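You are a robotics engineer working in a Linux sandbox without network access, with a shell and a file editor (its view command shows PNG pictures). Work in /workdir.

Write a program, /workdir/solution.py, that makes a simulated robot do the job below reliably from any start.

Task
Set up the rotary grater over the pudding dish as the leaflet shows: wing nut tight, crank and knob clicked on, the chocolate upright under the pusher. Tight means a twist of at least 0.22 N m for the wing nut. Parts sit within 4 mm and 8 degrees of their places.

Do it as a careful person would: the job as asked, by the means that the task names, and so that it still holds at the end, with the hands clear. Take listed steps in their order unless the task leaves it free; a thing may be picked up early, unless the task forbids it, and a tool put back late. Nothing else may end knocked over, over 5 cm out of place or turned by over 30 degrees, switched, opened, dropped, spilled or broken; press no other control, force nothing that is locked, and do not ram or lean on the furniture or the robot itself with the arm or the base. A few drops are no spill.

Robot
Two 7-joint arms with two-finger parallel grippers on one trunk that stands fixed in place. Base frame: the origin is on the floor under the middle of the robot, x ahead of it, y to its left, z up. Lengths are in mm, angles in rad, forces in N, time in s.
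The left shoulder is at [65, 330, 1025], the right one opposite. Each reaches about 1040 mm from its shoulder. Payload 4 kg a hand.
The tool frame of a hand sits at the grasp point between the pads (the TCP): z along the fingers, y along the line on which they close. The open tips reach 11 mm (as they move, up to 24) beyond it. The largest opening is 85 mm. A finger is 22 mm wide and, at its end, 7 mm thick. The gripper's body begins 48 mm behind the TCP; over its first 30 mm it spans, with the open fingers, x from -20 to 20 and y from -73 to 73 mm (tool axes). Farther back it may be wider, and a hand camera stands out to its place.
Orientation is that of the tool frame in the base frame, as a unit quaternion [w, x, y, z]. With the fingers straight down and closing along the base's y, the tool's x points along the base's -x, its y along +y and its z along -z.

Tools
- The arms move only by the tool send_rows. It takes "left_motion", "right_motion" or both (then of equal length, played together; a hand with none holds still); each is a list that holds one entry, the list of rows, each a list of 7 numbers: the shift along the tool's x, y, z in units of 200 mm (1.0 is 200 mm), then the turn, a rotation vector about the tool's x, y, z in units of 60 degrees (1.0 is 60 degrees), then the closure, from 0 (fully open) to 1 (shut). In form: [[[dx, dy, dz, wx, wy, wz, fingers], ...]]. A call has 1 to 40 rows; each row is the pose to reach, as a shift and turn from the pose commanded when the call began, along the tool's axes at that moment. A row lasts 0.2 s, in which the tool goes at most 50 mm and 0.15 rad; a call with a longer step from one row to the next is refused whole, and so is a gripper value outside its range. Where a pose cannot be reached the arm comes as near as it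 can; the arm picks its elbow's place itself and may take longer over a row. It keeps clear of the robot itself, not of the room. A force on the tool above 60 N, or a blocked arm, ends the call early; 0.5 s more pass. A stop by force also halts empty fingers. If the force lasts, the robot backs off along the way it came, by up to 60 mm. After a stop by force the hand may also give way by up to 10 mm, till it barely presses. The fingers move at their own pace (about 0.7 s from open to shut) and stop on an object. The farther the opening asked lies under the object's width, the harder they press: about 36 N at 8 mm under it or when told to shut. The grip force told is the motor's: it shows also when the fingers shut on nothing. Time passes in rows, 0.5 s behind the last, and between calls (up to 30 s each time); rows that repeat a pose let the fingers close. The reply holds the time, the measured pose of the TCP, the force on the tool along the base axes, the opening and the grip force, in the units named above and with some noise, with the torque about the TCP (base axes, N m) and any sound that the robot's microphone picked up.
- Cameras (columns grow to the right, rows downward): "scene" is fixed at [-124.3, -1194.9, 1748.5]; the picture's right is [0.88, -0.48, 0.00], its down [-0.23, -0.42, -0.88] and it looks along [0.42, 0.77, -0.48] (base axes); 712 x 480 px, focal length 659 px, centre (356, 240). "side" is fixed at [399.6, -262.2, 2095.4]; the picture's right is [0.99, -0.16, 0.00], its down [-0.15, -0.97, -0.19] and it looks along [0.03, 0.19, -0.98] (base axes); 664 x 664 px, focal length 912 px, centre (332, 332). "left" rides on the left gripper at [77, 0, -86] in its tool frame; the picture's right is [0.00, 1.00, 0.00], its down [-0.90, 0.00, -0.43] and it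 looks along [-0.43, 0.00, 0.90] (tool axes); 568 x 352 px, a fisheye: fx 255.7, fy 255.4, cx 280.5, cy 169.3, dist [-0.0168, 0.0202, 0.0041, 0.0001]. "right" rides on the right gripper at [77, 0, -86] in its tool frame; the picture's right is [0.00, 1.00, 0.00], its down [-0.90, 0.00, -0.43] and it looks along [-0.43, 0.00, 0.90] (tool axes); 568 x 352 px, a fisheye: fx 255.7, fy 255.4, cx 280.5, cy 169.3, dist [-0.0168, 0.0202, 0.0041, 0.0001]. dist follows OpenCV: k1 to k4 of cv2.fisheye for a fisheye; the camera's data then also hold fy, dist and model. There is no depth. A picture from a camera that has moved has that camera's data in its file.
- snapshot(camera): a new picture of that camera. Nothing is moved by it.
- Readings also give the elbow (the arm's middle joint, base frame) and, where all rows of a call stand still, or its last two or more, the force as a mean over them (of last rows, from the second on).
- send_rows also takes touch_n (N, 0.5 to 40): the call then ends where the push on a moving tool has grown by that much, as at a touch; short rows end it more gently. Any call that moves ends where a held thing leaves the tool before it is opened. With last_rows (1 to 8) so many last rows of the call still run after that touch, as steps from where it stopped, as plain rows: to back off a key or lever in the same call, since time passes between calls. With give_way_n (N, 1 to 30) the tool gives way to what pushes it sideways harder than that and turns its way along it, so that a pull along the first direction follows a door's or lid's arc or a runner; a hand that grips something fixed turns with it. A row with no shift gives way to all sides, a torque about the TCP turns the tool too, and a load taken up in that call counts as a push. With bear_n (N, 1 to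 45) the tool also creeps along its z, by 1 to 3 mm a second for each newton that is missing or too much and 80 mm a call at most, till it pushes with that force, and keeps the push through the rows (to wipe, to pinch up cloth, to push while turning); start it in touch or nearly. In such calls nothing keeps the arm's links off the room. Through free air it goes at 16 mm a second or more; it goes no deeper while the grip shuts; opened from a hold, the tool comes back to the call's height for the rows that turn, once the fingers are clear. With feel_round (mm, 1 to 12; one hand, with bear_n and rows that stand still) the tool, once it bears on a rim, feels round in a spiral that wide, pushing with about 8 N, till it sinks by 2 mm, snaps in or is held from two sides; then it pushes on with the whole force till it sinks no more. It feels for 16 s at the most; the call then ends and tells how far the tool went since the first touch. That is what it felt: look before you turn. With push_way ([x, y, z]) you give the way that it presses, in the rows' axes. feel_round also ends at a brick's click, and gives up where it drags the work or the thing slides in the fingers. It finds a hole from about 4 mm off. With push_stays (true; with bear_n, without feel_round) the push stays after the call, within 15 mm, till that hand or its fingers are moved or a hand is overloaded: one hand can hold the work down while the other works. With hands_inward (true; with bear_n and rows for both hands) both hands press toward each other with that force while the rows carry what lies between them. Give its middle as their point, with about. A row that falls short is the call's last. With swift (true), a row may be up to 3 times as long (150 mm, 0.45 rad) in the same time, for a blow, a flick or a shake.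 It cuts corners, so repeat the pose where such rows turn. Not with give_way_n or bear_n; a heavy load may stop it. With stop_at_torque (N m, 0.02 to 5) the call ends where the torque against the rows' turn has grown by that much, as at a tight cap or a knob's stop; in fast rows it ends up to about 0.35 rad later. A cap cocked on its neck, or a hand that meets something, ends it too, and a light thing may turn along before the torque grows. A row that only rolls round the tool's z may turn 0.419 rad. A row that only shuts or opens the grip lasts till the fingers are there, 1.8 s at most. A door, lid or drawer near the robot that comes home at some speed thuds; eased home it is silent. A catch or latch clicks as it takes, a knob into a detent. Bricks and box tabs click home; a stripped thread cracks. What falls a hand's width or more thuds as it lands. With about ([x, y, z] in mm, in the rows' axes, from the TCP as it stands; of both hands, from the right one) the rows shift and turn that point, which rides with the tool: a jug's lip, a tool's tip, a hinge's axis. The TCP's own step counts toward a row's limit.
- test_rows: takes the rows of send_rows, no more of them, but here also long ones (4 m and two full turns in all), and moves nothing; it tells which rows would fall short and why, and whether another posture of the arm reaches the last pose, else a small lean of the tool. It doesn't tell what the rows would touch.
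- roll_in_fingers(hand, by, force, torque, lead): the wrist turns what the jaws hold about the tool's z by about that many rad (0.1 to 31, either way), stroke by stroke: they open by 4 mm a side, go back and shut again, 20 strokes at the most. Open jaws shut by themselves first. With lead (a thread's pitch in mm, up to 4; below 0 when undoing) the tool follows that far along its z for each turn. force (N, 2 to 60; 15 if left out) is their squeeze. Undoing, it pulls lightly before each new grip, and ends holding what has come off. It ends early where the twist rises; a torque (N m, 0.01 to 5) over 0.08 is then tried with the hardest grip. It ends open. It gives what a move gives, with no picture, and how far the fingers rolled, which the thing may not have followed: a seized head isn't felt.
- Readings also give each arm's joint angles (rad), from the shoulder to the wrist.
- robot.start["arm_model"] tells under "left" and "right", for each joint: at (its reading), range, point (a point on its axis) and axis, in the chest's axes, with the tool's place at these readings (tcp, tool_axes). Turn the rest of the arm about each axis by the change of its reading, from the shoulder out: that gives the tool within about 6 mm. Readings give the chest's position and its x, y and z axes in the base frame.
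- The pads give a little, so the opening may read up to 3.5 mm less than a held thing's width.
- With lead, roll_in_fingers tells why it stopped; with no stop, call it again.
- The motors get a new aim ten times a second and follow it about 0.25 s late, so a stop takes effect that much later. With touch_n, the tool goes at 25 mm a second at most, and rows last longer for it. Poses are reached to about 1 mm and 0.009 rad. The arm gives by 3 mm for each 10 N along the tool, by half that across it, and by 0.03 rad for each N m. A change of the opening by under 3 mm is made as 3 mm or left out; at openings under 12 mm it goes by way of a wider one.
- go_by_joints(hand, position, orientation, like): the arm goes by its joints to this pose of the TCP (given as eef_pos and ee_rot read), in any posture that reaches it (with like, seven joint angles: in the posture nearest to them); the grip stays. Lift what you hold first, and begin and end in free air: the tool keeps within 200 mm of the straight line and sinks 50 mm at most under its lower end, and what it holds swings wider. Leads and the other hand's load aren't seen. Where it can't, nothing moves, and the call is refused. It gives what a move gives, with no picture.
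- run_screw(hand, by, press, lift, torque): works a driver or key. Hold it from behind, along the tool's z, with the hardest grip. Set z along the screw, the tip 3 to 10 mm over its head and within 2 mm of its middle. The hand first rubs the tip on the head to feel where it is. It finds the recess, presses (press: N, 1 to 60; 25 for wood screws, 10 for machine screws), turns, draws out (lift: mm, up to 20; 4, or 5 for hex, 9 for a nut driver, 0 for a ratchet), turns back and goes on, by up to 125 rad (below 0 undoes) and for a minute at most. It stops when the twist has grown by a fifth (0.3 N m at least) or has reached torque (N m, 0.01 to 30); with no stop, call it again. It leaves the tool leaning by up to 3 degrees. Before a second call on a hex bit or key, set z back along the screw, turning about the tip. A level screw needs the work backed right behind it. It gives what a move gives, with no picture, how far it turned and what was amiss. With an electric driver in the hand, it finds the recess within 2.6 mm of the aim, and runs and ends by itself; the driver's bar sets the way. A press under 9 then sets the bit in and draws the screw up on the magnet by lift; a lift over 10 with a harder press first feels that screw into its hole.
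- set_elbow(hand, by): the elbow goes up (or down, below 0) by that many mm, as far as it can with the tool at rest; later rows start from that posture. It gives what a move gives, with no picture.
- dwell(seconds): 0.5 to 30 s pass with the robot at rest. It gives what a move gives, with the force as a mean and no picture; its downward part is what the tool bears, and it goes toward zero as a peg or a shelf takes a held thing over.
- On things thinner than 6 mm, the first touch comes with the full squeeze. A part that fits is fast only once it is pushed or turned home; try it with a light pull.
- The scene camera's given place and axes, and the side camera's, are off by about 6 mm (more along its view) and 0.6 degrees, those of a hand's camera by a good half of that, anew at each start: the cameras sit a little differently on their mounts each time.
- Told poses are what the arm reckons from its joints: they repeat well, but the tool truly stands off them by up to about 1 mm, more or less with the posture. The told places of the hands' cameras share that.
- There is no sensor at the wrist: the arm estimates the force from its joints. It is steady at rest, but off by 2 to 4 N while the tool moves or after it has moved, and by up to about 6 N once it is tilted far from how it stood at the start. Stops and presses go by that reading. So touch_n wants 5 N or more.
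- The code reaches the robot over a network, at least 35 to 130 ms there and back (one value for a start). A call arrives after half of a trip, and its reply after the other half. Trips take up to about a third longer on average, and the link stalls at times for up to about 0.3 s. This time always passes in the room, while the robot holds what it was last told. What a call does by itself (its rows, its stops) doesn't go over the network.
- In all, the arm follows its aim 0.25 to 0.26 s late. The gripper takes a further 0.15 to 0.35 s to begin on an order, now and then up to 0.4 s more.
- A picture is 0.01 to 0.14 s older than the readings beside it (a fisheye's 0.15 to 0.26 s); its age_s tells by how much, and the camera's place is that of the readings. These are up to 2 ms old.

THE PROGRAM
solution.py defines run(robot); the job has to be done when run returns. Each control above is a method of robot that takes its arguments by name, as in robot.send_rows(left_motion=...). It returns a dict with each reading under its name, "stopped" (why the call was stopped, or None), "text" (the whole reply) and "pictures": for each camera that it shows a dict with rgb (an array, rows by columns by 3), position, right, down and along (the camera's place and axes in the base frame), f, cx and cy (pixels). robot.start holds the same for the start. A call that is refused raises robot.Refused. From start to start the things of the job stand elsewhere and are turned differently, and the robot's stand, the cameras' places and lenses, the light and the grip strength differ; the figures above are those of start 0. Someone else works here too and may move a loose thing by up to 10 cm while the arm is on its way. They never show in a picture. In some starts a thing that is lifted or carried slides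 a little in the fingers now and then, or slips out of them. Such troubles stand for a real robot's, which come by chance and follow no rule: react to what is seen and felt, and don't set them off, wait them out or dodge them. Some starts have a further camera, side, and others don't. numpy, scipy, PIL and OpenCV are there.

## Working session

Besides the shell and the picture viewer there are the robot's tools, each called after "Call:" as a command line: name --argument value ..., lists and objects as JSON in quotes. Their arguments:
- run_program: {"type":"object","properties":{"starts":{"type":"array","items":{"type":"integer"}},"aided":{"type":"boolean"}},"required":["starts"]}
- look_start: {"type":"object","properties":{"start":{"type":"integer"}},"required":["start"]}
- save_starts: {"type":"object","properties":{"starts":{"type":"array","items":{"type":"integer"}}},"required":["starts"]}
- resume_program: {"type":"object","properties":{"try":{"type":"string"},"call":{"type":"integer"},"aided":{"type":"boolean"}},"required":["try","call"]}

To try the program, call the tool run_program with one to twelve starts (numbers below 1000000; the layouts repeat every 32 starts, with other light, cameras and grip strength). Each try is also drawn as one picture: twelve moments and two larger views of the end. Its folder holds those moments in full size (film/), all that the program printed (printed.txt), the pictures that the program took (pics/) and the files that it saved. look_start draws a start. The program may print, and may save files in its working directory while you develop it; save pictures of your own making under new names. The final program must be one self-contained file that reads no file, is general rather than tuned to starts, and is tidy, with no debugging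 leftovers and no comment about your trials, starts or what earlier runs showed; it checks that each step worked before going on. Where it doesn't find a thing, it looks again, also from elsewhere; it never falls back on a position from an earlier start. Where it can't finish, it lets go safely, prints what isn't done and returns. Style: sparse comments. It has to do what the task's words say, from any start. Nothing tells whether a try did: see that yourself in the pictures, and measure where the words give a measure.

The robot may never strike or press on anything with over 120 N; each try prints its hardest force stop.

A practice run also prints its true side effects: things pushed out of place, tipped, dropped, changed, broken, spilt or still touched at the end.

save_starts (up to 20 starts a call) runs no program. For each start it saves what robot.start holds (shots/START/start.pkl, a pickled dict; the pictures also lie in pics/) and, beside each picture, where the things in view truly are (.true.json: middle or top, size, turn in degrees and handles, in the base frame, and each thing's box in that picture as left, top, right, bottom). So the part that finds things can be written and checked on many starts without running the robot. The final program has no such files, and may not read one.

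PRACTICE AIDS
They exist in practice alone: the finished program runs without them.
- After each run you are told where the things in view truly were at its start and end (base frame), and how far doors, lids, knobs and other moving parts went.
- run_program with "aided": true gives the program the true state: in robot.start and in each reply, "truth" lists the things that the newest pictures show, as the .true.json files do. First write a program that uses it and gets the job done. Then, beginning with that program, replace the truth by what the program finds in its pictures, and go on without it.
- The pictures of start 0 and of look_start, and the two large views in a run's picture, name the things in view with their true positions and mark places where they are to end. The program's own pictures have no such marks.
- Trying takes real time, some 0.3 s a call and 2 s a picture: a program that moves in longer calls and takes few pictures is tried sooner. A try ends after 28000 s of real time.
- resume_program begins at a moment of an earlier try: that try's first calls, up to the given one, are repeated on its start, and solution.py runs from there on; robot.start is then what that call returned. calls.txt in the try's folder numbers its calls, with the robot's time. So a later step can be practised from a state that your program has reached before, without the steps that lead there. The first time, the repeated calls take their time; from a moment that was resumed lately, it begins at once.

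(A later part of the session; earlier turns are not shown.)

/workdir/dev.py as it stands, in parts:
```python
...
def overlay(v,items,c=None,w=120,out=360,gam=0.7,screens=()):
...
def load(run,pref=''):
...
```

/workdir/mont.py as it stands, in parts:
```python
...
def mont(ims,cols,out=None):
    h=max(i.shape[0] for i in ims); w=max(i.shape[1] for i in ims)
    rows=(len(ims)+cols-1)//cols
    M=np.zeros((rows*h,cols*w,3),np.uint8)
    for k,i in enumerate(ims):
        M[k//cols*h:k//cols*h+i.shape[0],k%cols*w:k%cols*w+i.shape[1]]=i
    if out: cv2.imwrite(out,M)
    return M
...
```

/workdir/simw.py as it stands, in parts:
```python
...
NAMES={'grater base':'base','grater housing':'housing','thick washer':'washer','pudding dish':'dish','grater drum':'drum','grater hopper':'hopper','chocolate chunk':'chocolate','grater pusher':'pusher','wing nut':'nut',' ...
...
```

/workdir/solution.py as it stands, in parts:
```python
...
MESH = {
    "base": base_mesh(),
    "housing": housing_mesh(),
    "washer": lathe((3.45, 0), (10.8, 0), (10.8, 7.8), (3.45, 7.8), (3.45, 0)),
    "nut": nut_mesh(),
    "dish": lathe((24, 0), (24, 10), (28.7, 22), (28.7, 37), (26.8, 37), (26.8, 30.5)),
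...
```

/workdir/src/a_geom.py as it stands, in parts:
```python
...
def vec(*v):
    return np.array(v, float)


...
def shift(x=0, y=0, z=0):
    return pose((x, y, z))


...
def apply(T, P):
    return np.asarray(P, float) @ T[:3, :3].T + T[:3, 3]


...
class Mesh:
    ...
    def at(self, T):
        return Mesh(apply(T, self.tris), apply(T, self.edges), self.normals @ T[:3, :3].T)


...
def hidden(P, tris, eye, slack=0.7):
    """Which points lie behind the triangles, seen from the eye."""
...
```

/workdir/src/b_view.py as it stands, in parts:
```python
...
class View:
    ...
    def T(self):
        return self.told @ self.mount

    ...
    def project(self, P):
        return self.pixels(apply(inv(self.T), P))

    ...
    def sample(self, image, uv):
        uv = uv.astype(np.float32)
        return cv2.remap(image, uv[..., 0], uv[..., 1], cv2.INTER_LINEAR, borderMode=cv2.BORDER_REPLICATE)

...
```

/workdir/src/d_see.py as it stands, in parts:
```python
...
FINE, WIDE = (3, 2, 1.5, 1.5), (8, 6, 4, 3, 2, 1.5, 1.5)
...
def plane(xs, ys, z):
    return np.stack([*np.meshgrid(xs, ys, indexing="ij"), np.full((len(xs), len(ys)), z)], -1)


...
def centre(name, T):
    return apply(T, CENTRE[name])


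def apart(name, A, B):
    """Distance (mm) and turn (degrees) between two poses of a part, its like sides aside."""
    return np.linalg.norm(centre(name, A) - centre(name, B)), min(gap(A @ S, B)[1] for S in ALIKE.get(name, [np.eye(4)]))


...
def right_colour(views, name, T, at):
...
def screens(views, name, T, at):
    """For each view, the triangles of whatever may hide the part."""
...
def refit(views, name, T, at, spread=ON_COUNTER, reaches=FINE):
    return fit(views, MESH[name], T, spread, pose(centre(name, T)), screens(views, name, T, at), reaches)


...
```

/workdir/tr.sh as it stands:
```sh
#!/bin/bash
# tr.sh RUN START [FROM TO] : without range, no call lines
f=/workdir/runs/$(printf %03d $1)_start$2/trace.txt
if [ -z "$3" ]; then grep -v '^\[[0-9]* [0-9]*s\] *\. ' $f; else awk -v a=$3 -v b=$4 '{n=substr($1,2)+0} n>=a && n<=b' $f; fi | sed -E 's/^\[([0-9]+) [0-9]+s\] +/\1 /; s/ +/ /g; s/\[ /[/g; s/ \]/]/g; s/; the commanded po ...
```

View /workdir/v/a.png

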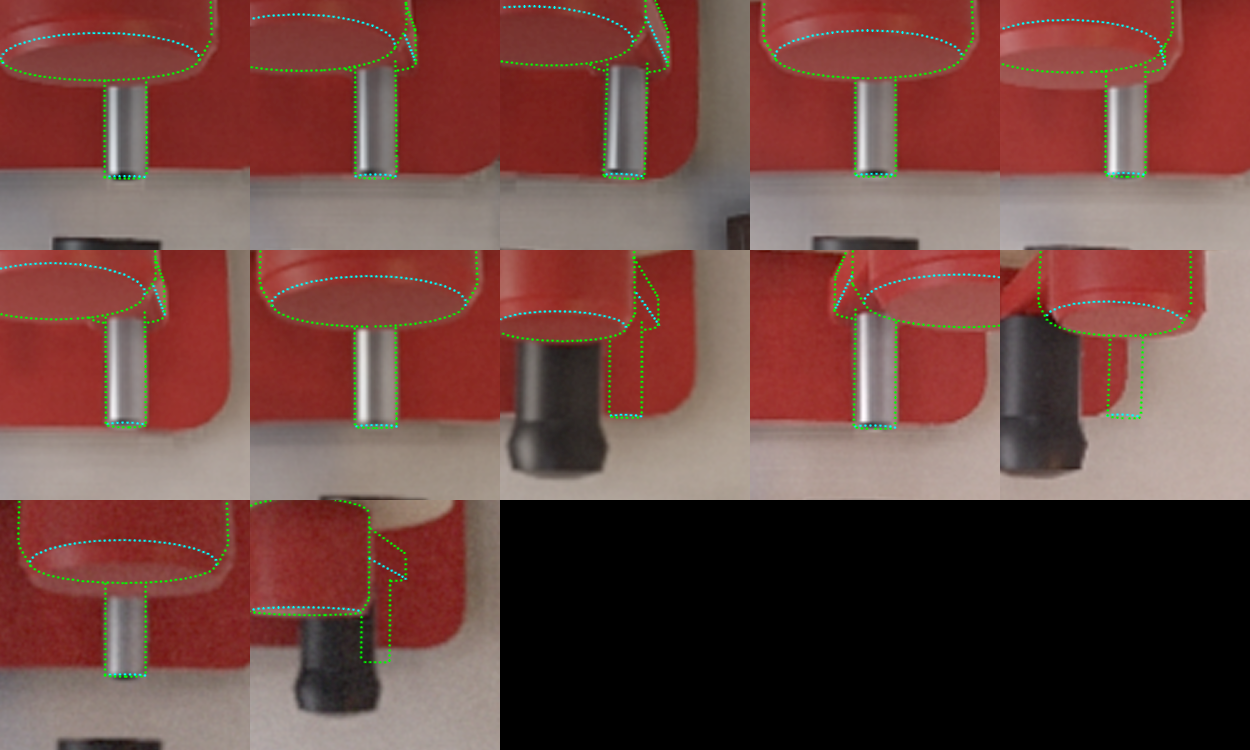

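```bash
cd /workdir; cat > /tmp/a.py <<'E'
from simw import *
ims=[]
for n in ('chocolate','pusher','knob'):
  for key in ('31:3','31:5','31:20'):
    s,v=load(key,'aim_'+n)[-1]; at=s['state']['at']; sc=screens([v],n,at[n],at)
    m=refit([v],n,at[n],at,vec(1.5,1.5,1.5,3,3,3),WIDE[1:]); T={NAMES[t['name']]:t for t in s['truth'] if t['name'] in NAMES}
    print(key,n,round(m.share,2),round(m.length),np.round(apart(n,m.pose,at[n]),1),right_colour([v],n,m.pose,at),{k:(T[k]['centre'],T[k]['tilt']) for k in ('chocolate','pusher') if k in T and n!='knob'})
    ims.append(overlay(v,[(MESH[n],m.pose)],w=160,out=300,screens=sc[0]))
mont(ims,5,'v/a.png')
E
./py /tmp/a.py
```

```text
31:3 chocolate 0.14 37 [0.1 0.1] True {'chocolate': ([525.0, 42.0, 1045.0], 1), 'pusher': ([723.0, -151.0, 928.0], 0)}
31:5 chocolate 0.44 28 [2.6 2.4] True {'chocolate': ([496.0, 113.0, 1045.0], 1), 'pusher': ([393.0, -7.0, 928.0], 0)}
31:20 chocolate 0.22 53 [0.9 0.8] True {'chocolate': ([567.0, 73.0, 1044.0], 5), 'pusher': ([702.0, -54.0, 928.0], 0)}
31:3 pusher 0.73 103 [0.9 3.7] True {'chocolate': ([525.0, 42.0, 1045.0], 2), 'pusher': ([521.0, 40.0, 1088.0], 2)}
31:5 pusher 0.74 94 [1.4 2.7] True {'chocolate': ([496.0, 113.0, 1045.0], 0), 'pusher': ([496.0, 114.0, 1088.0], 0)}
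31:20 pusher 0.23 93 [0.6 0.7] True {'chocolate': ([567.0, 73.0, 1044.0], 5), 'pusher': ([568.0, 78.0, 1087.0], 5)}
31:3 knob 0.17 42 [0.7 0.4] True {}
31:5 knob 0.81 54 [0.6 0.6] True {}
31:20 knob 0.78 63 [1.1 0.4] True {}
```

View /workdir/v/a.png

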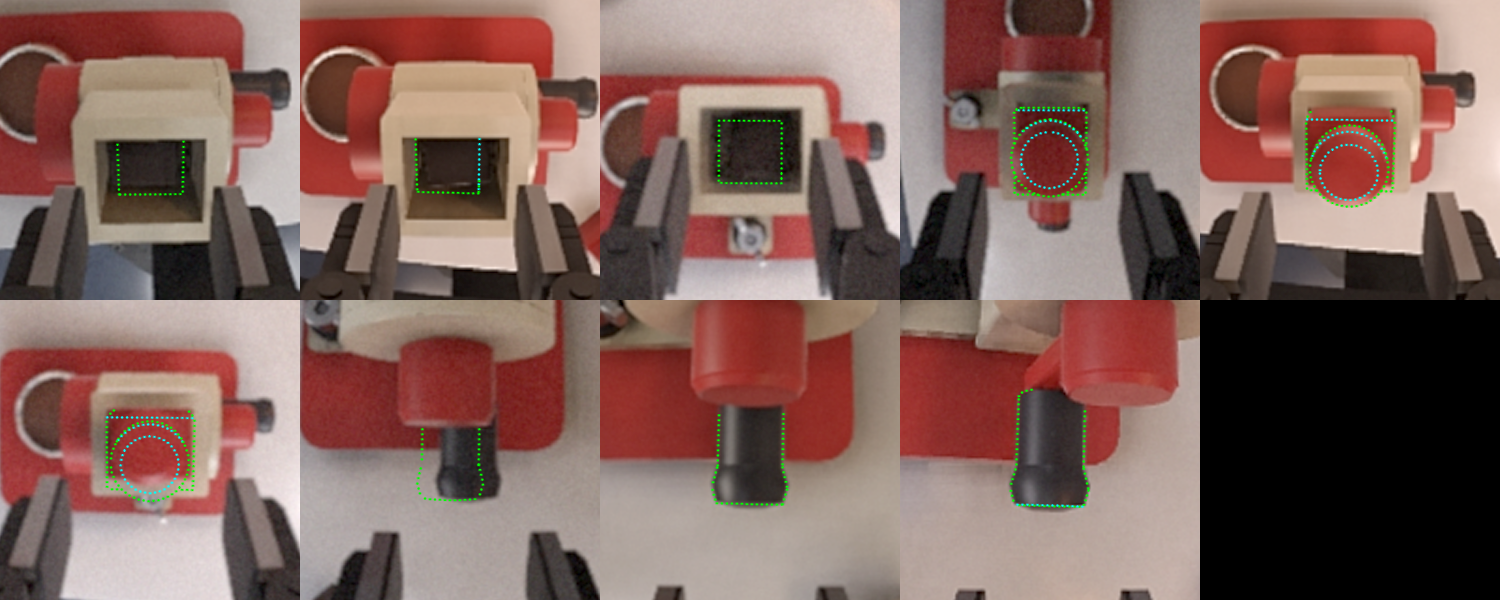

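```bash
cd /workdir; cat > /tmp/a.py <<'E'
from simw import *
ims=[]
for n in ('hopper','chocolate'):
  for key in ('31:3','31:5','31:20'):
    s,v=load(key,'aim_'+n)[-1]; at=s['state']['at']; T=at['housing']@shift(z=112.7)
    P=apply(T,plane(np.arange(-8,9,2),np.arange(-8,9,2),30).reshape(-1,3)); ok=~hidden(P,apply(at['hopper'],MESH['hopper'].tris),v.T[:3,3])
    uv=v.project(P[ok])[None]; print(key,n,ok.sum(),np.median(v.sample(v.rgb,uv)[0],0),np.median(v.sample(v.channels,uv)[0],0))
    ims.append(overlay(v,[],c=uv[0].mean(0),w=110,out=250))
for key in ('31:3','31:5','31:20'):
    s,v=load(key,'take_drum')[0]; ims.append(overlay(v,[],c=v.project(centre('drum',s['state']['at']['drum'])),w=200,out=250))
mont(ims,6,'v/a.png')
E
./py /tmp/a.py
```

```text
31:3 hopper 81 [24.87 20.97 15.69] [13.77  3.13  6.66]
31:5 hopper 72 [27.13 18.21 10.24] [12.54  7.14 10.02]
31:20 hopper 81 [40.44 31.7  25.11] [17.38  4.28  7.37]
31:3 chocolate 81 [19.88 15.29 14.13] [11.99  4.28  2.1 ]
31:5 chocolate 81 [23.63 14.5  11.22] [10.84  6.93  4.3 ]
31:20 chocolate 81 [22.12 15.46 14.08] [10.44  4.39  1.66]
```

View /workdir/v/a.png

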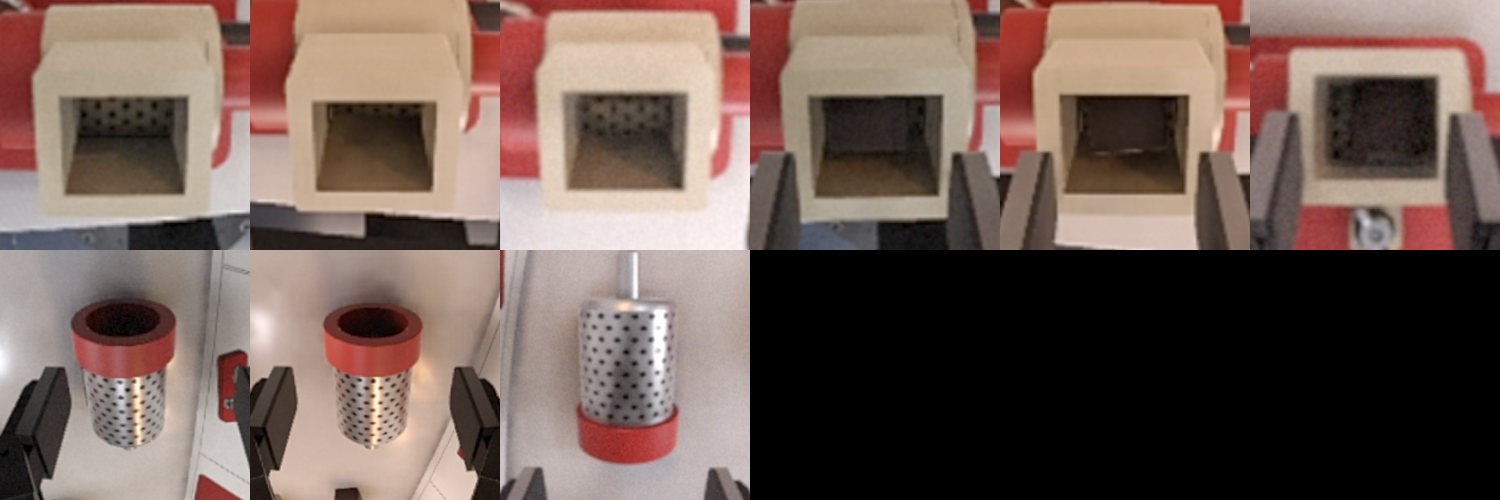

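```bash
cd /workdir; for k in 20 5 3; do n=$(grep -n "aim <chocolate" runs/031_start$k/trace.txt | head -1 | sed -E 's/^[0-9]+:\[([0-9]+) .*/\1/'); W=170 ./tr.sh 31 $k $((n+1)) $((n+9)) | grep -v "step\|next_move\|seat\|take"; done; cat > /tmp/a.py <<'E'
from simw import *
for key in ('31:3','31:5','31:20'):
    for s,v in load(key,'aim_chocolate')+load(key,'aim_pusher'):
        T={NAMES[t['name']]:t for t in s['truth'] if t['name'] in NAMES}
        print(key,s['tag'],{k:(T[k]['centre'],T[k]['tilt'],T[k]['yaw']) for k in ('hopper','chocolate','drum') if k in T})
E
./py /tmp/a.py
```

```text
415 locate_in_hand chocolate M(0.75,34) 0.75 moved [0.2 0. -0.1] 1.7deg err [-1.7 1. 0.4] tilt 0 yaw 2.0
415 locate_assembly base M(0.74,336) moved [-0.2 0.4 -0.1] 0.2deg err [-0.4 1.4 2.3] tilt 0 yaw -89.0
415 insert left 
416 . send l [559.5 77.1 1133.1] F [1. 0.1 0.3] Mz -0.01 op 22.7 {'touch_n': 10} 
417 . send l [560.3 76.8 1106.2] F [1.4 -0.5 0.6] Mz -0.06 op 22.7 {'touch_n': 7} 
417 let_go left
418 . send l [560.3 76.7 1106.2] F [1.4 -0.5 0.8] Mz -0.06 op 32.5 
419 . send l [549.9 76.5 1123.3] F [1.3 -0.7 -1.5] Mz -0.14 op 32.5 
421 confirm chocolate M(0.24,53) M(0.24,53) moved [-0.9 -0.2 0.1] 0.9deg err [-1.7 5. 3.5] tilt 5 yaw 2.0
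422 . send l [549.9 76.6 1123.1] F [1.3 -0.7 -1.5] Mz -0.13 op 43.7 
413 locate_in_hand chocolate M(0.68,37) 0.68 moved [-0.1 -0. 0.1] 0.1deg err [-0.1 0.1 0.] tilt 0 yaw 95.0
413 locate_assembly base M(0.84,422) moved [-0.4 -0. -0.1] 0.3deg err [-1. 0.1 1.] tilt 0 yaw -85.0
413 insert left 
414 . send l [493. 113.2 1130.1] F [0.9 -1.2 0.3] Mz 0.14 op 22.8 {'touch_n': 10} 
415 . send l [494. 112.3 1103.9] F [-1.5 -0.4 -1.] Mz 0.0 op 22.8 {'touch_n': 7} 
415 let_go left
416 . send l [494. 112.3 1104.] F [-1.4 -0.4 -0.7] Mz 0.0 op 32.5 
417 . send l [490.1 111.4 1124.] F [-0.8 -0.6 -3.5] Mz 0.06 op 32.5 
419 confirm chocolate M(0.07,36) M(0.07,36) moved [-0.3 -0.1 0.1] 0.3deg err [-2.4 0. 1.3] tilt 1 yaw 101.0
420 . send l [490.1 111.4 1123.7] F [-1. -0.4 -3.6] Mz 0.06 op 43.5 
434 locate_in_hand chocolate M(0.24,61) 0.74 moved [-1.3 0.3 -2.5] 0.8deg err [-0. 0.1 -2.7] tilt 0 yaw 85.0
434 locate_assembly base M(0.78,431) moved [-0.5 0.2 0.] 0.1deg err [0.6 -0.1 0.8] tilt 0 yaw -95.0
434 insert left 
435 . send l [524.4 40.6 1133.6] F [0.1 -0.3 -0.6] Mz -0.16 op 22.4 {'touch_n': 10} 
436 . send l [524.6 40.2 1106.2] F [-0.4 0.4 0.4] Mz -0.04 op 22.4 {'touch_n': 7} 
436 let_go left
437 . send l [524.6 40.2 1106.2] F [-0.6 0.4 0.5] Mz -0.04 op 32.4 
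438 . send l [520.1 40.7 1126.4] F [-1.2 -1.1 -0.8] Mz 0.11 op 32.4 
440 confirm chocolate M(0.12,37) M(0.12,37) moved [-0.1 -0.1 0.1] 0.1deg err [-1.3 -2.1 1.1] tilt 1 yaw 84.0
441 . go_b l [341.1 183.3 1185.8] F [-0.8 -0.8 1.1] Mz 0.16 op 32.4 
31:3 aim_chocolate@434 {'hopper': ([523.0, 40.0, 1057.0], 0, 85.0), 'chocolate': ([523.0, 39.0, 1103.0], 0, 85.0), 'drum': ([523.0, 38.0, 1007.0], 90, -6.0)}
31:3 aim_chocolate@440 {'hopper': ([523.0, 40.0, 1057.0], 0, 85.0), 'chocolate': ([525.0, 42.0, 1045.0], 1, 84.0), 'drum': ([523.0, 38.0, 1007.0], 90, -6.0)}
31:3 aim_pusher@461 {'hopper': ([523.0, 40.0, 1057.0], 0, 85.0), 'chocolate': ([525.0, 42.0, 1045.0], 1, 84.0), 'drum': ([523.0, 38.0, 1007.0], 90, -6.0)}
31:3 aim_pusher@468 {'hopper': ([523.0, 40.0, 1057.0], 0, 85.0), 'chocolate': ([525.0, 42.0, 1045.0], 2, 84.0), 'drum': ([523.0, 38.0, 1007.0], 90, -6.0)}
31:5 aim_chocolate@413 {'hopper': ([495.0, 113.0, 1057.0], 0, -85.0), 'chocolate': ([494.0, 113.0, 1104.0], 0, 95.0), 'drum': ([495.0, 111.0, 1007.0], 90, 4.0)}
31:5 aim_chocolate@419 {'hopper': ([495.0, 113.0, 1057.0], 0, -85.0), 'chocolate': ([496.0, 113.0, 1045.0], 1, 101.0), 'drum': ([495.0, 111.0, 1007.0], 90, 4.0)}
31:5 aim_pusher@438 {'hopper': ([495.0, 113.0, 1057.0], 0, -85.0), 'chocolate': ([496.0, 113.0, 1045.0], 1, 101.0), 'drum': ([495.0, 111.0, 1007.0], 90, 4.0)}
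31:5 aim_pusher@445 {'hopper': ([495.0, 113.0, 1057.0], 0, -85.0), 'chocolate': ([496.0, 113.0, 1045.0], 0, 101.0), 'drum': ([495.0, 111.0, 1007.0], 90, 4.0)}
31:20 aim_chocolate@415 {'hopper': ([566.0, 77.0, 1057.0], 0, -88.0), 'chocolate': ([567.0, 77.0, 1104.0], 0, 2.0), 'drum': ([566.0, 75.0, 1007.0], 90, 1.0)}
31:20 aim_chocolate@421 {'hopper': ([566.0, 76.0, 1057.0], 0, -88.0), 'chocolate': ([567.0, 73.0, 1044.0], 5, 2.0), 'drum': ([566.0, 75.0, 1007.0], 90, 1.0)}
31:20 aim_pusher@440 {'hopper': ([566.0, 76.0, 1057.0], 0, -88.0), 'chocolate': ([567.0, 73.0, 1044.0], 5, 2.0), 'drum': ([566.0, 75.0, 1007.0], 90, 1.0)}
31:20 aim_pusher@447 {'hopper': ([566.0, 77.0, 1057.0], 0, -88.0), 'chocolate': ([567.0, 73.0, 1044.0], 5, 2.0), 'drum': ([566.0, 75.0, 1007.0], 90, 1.0)}
```

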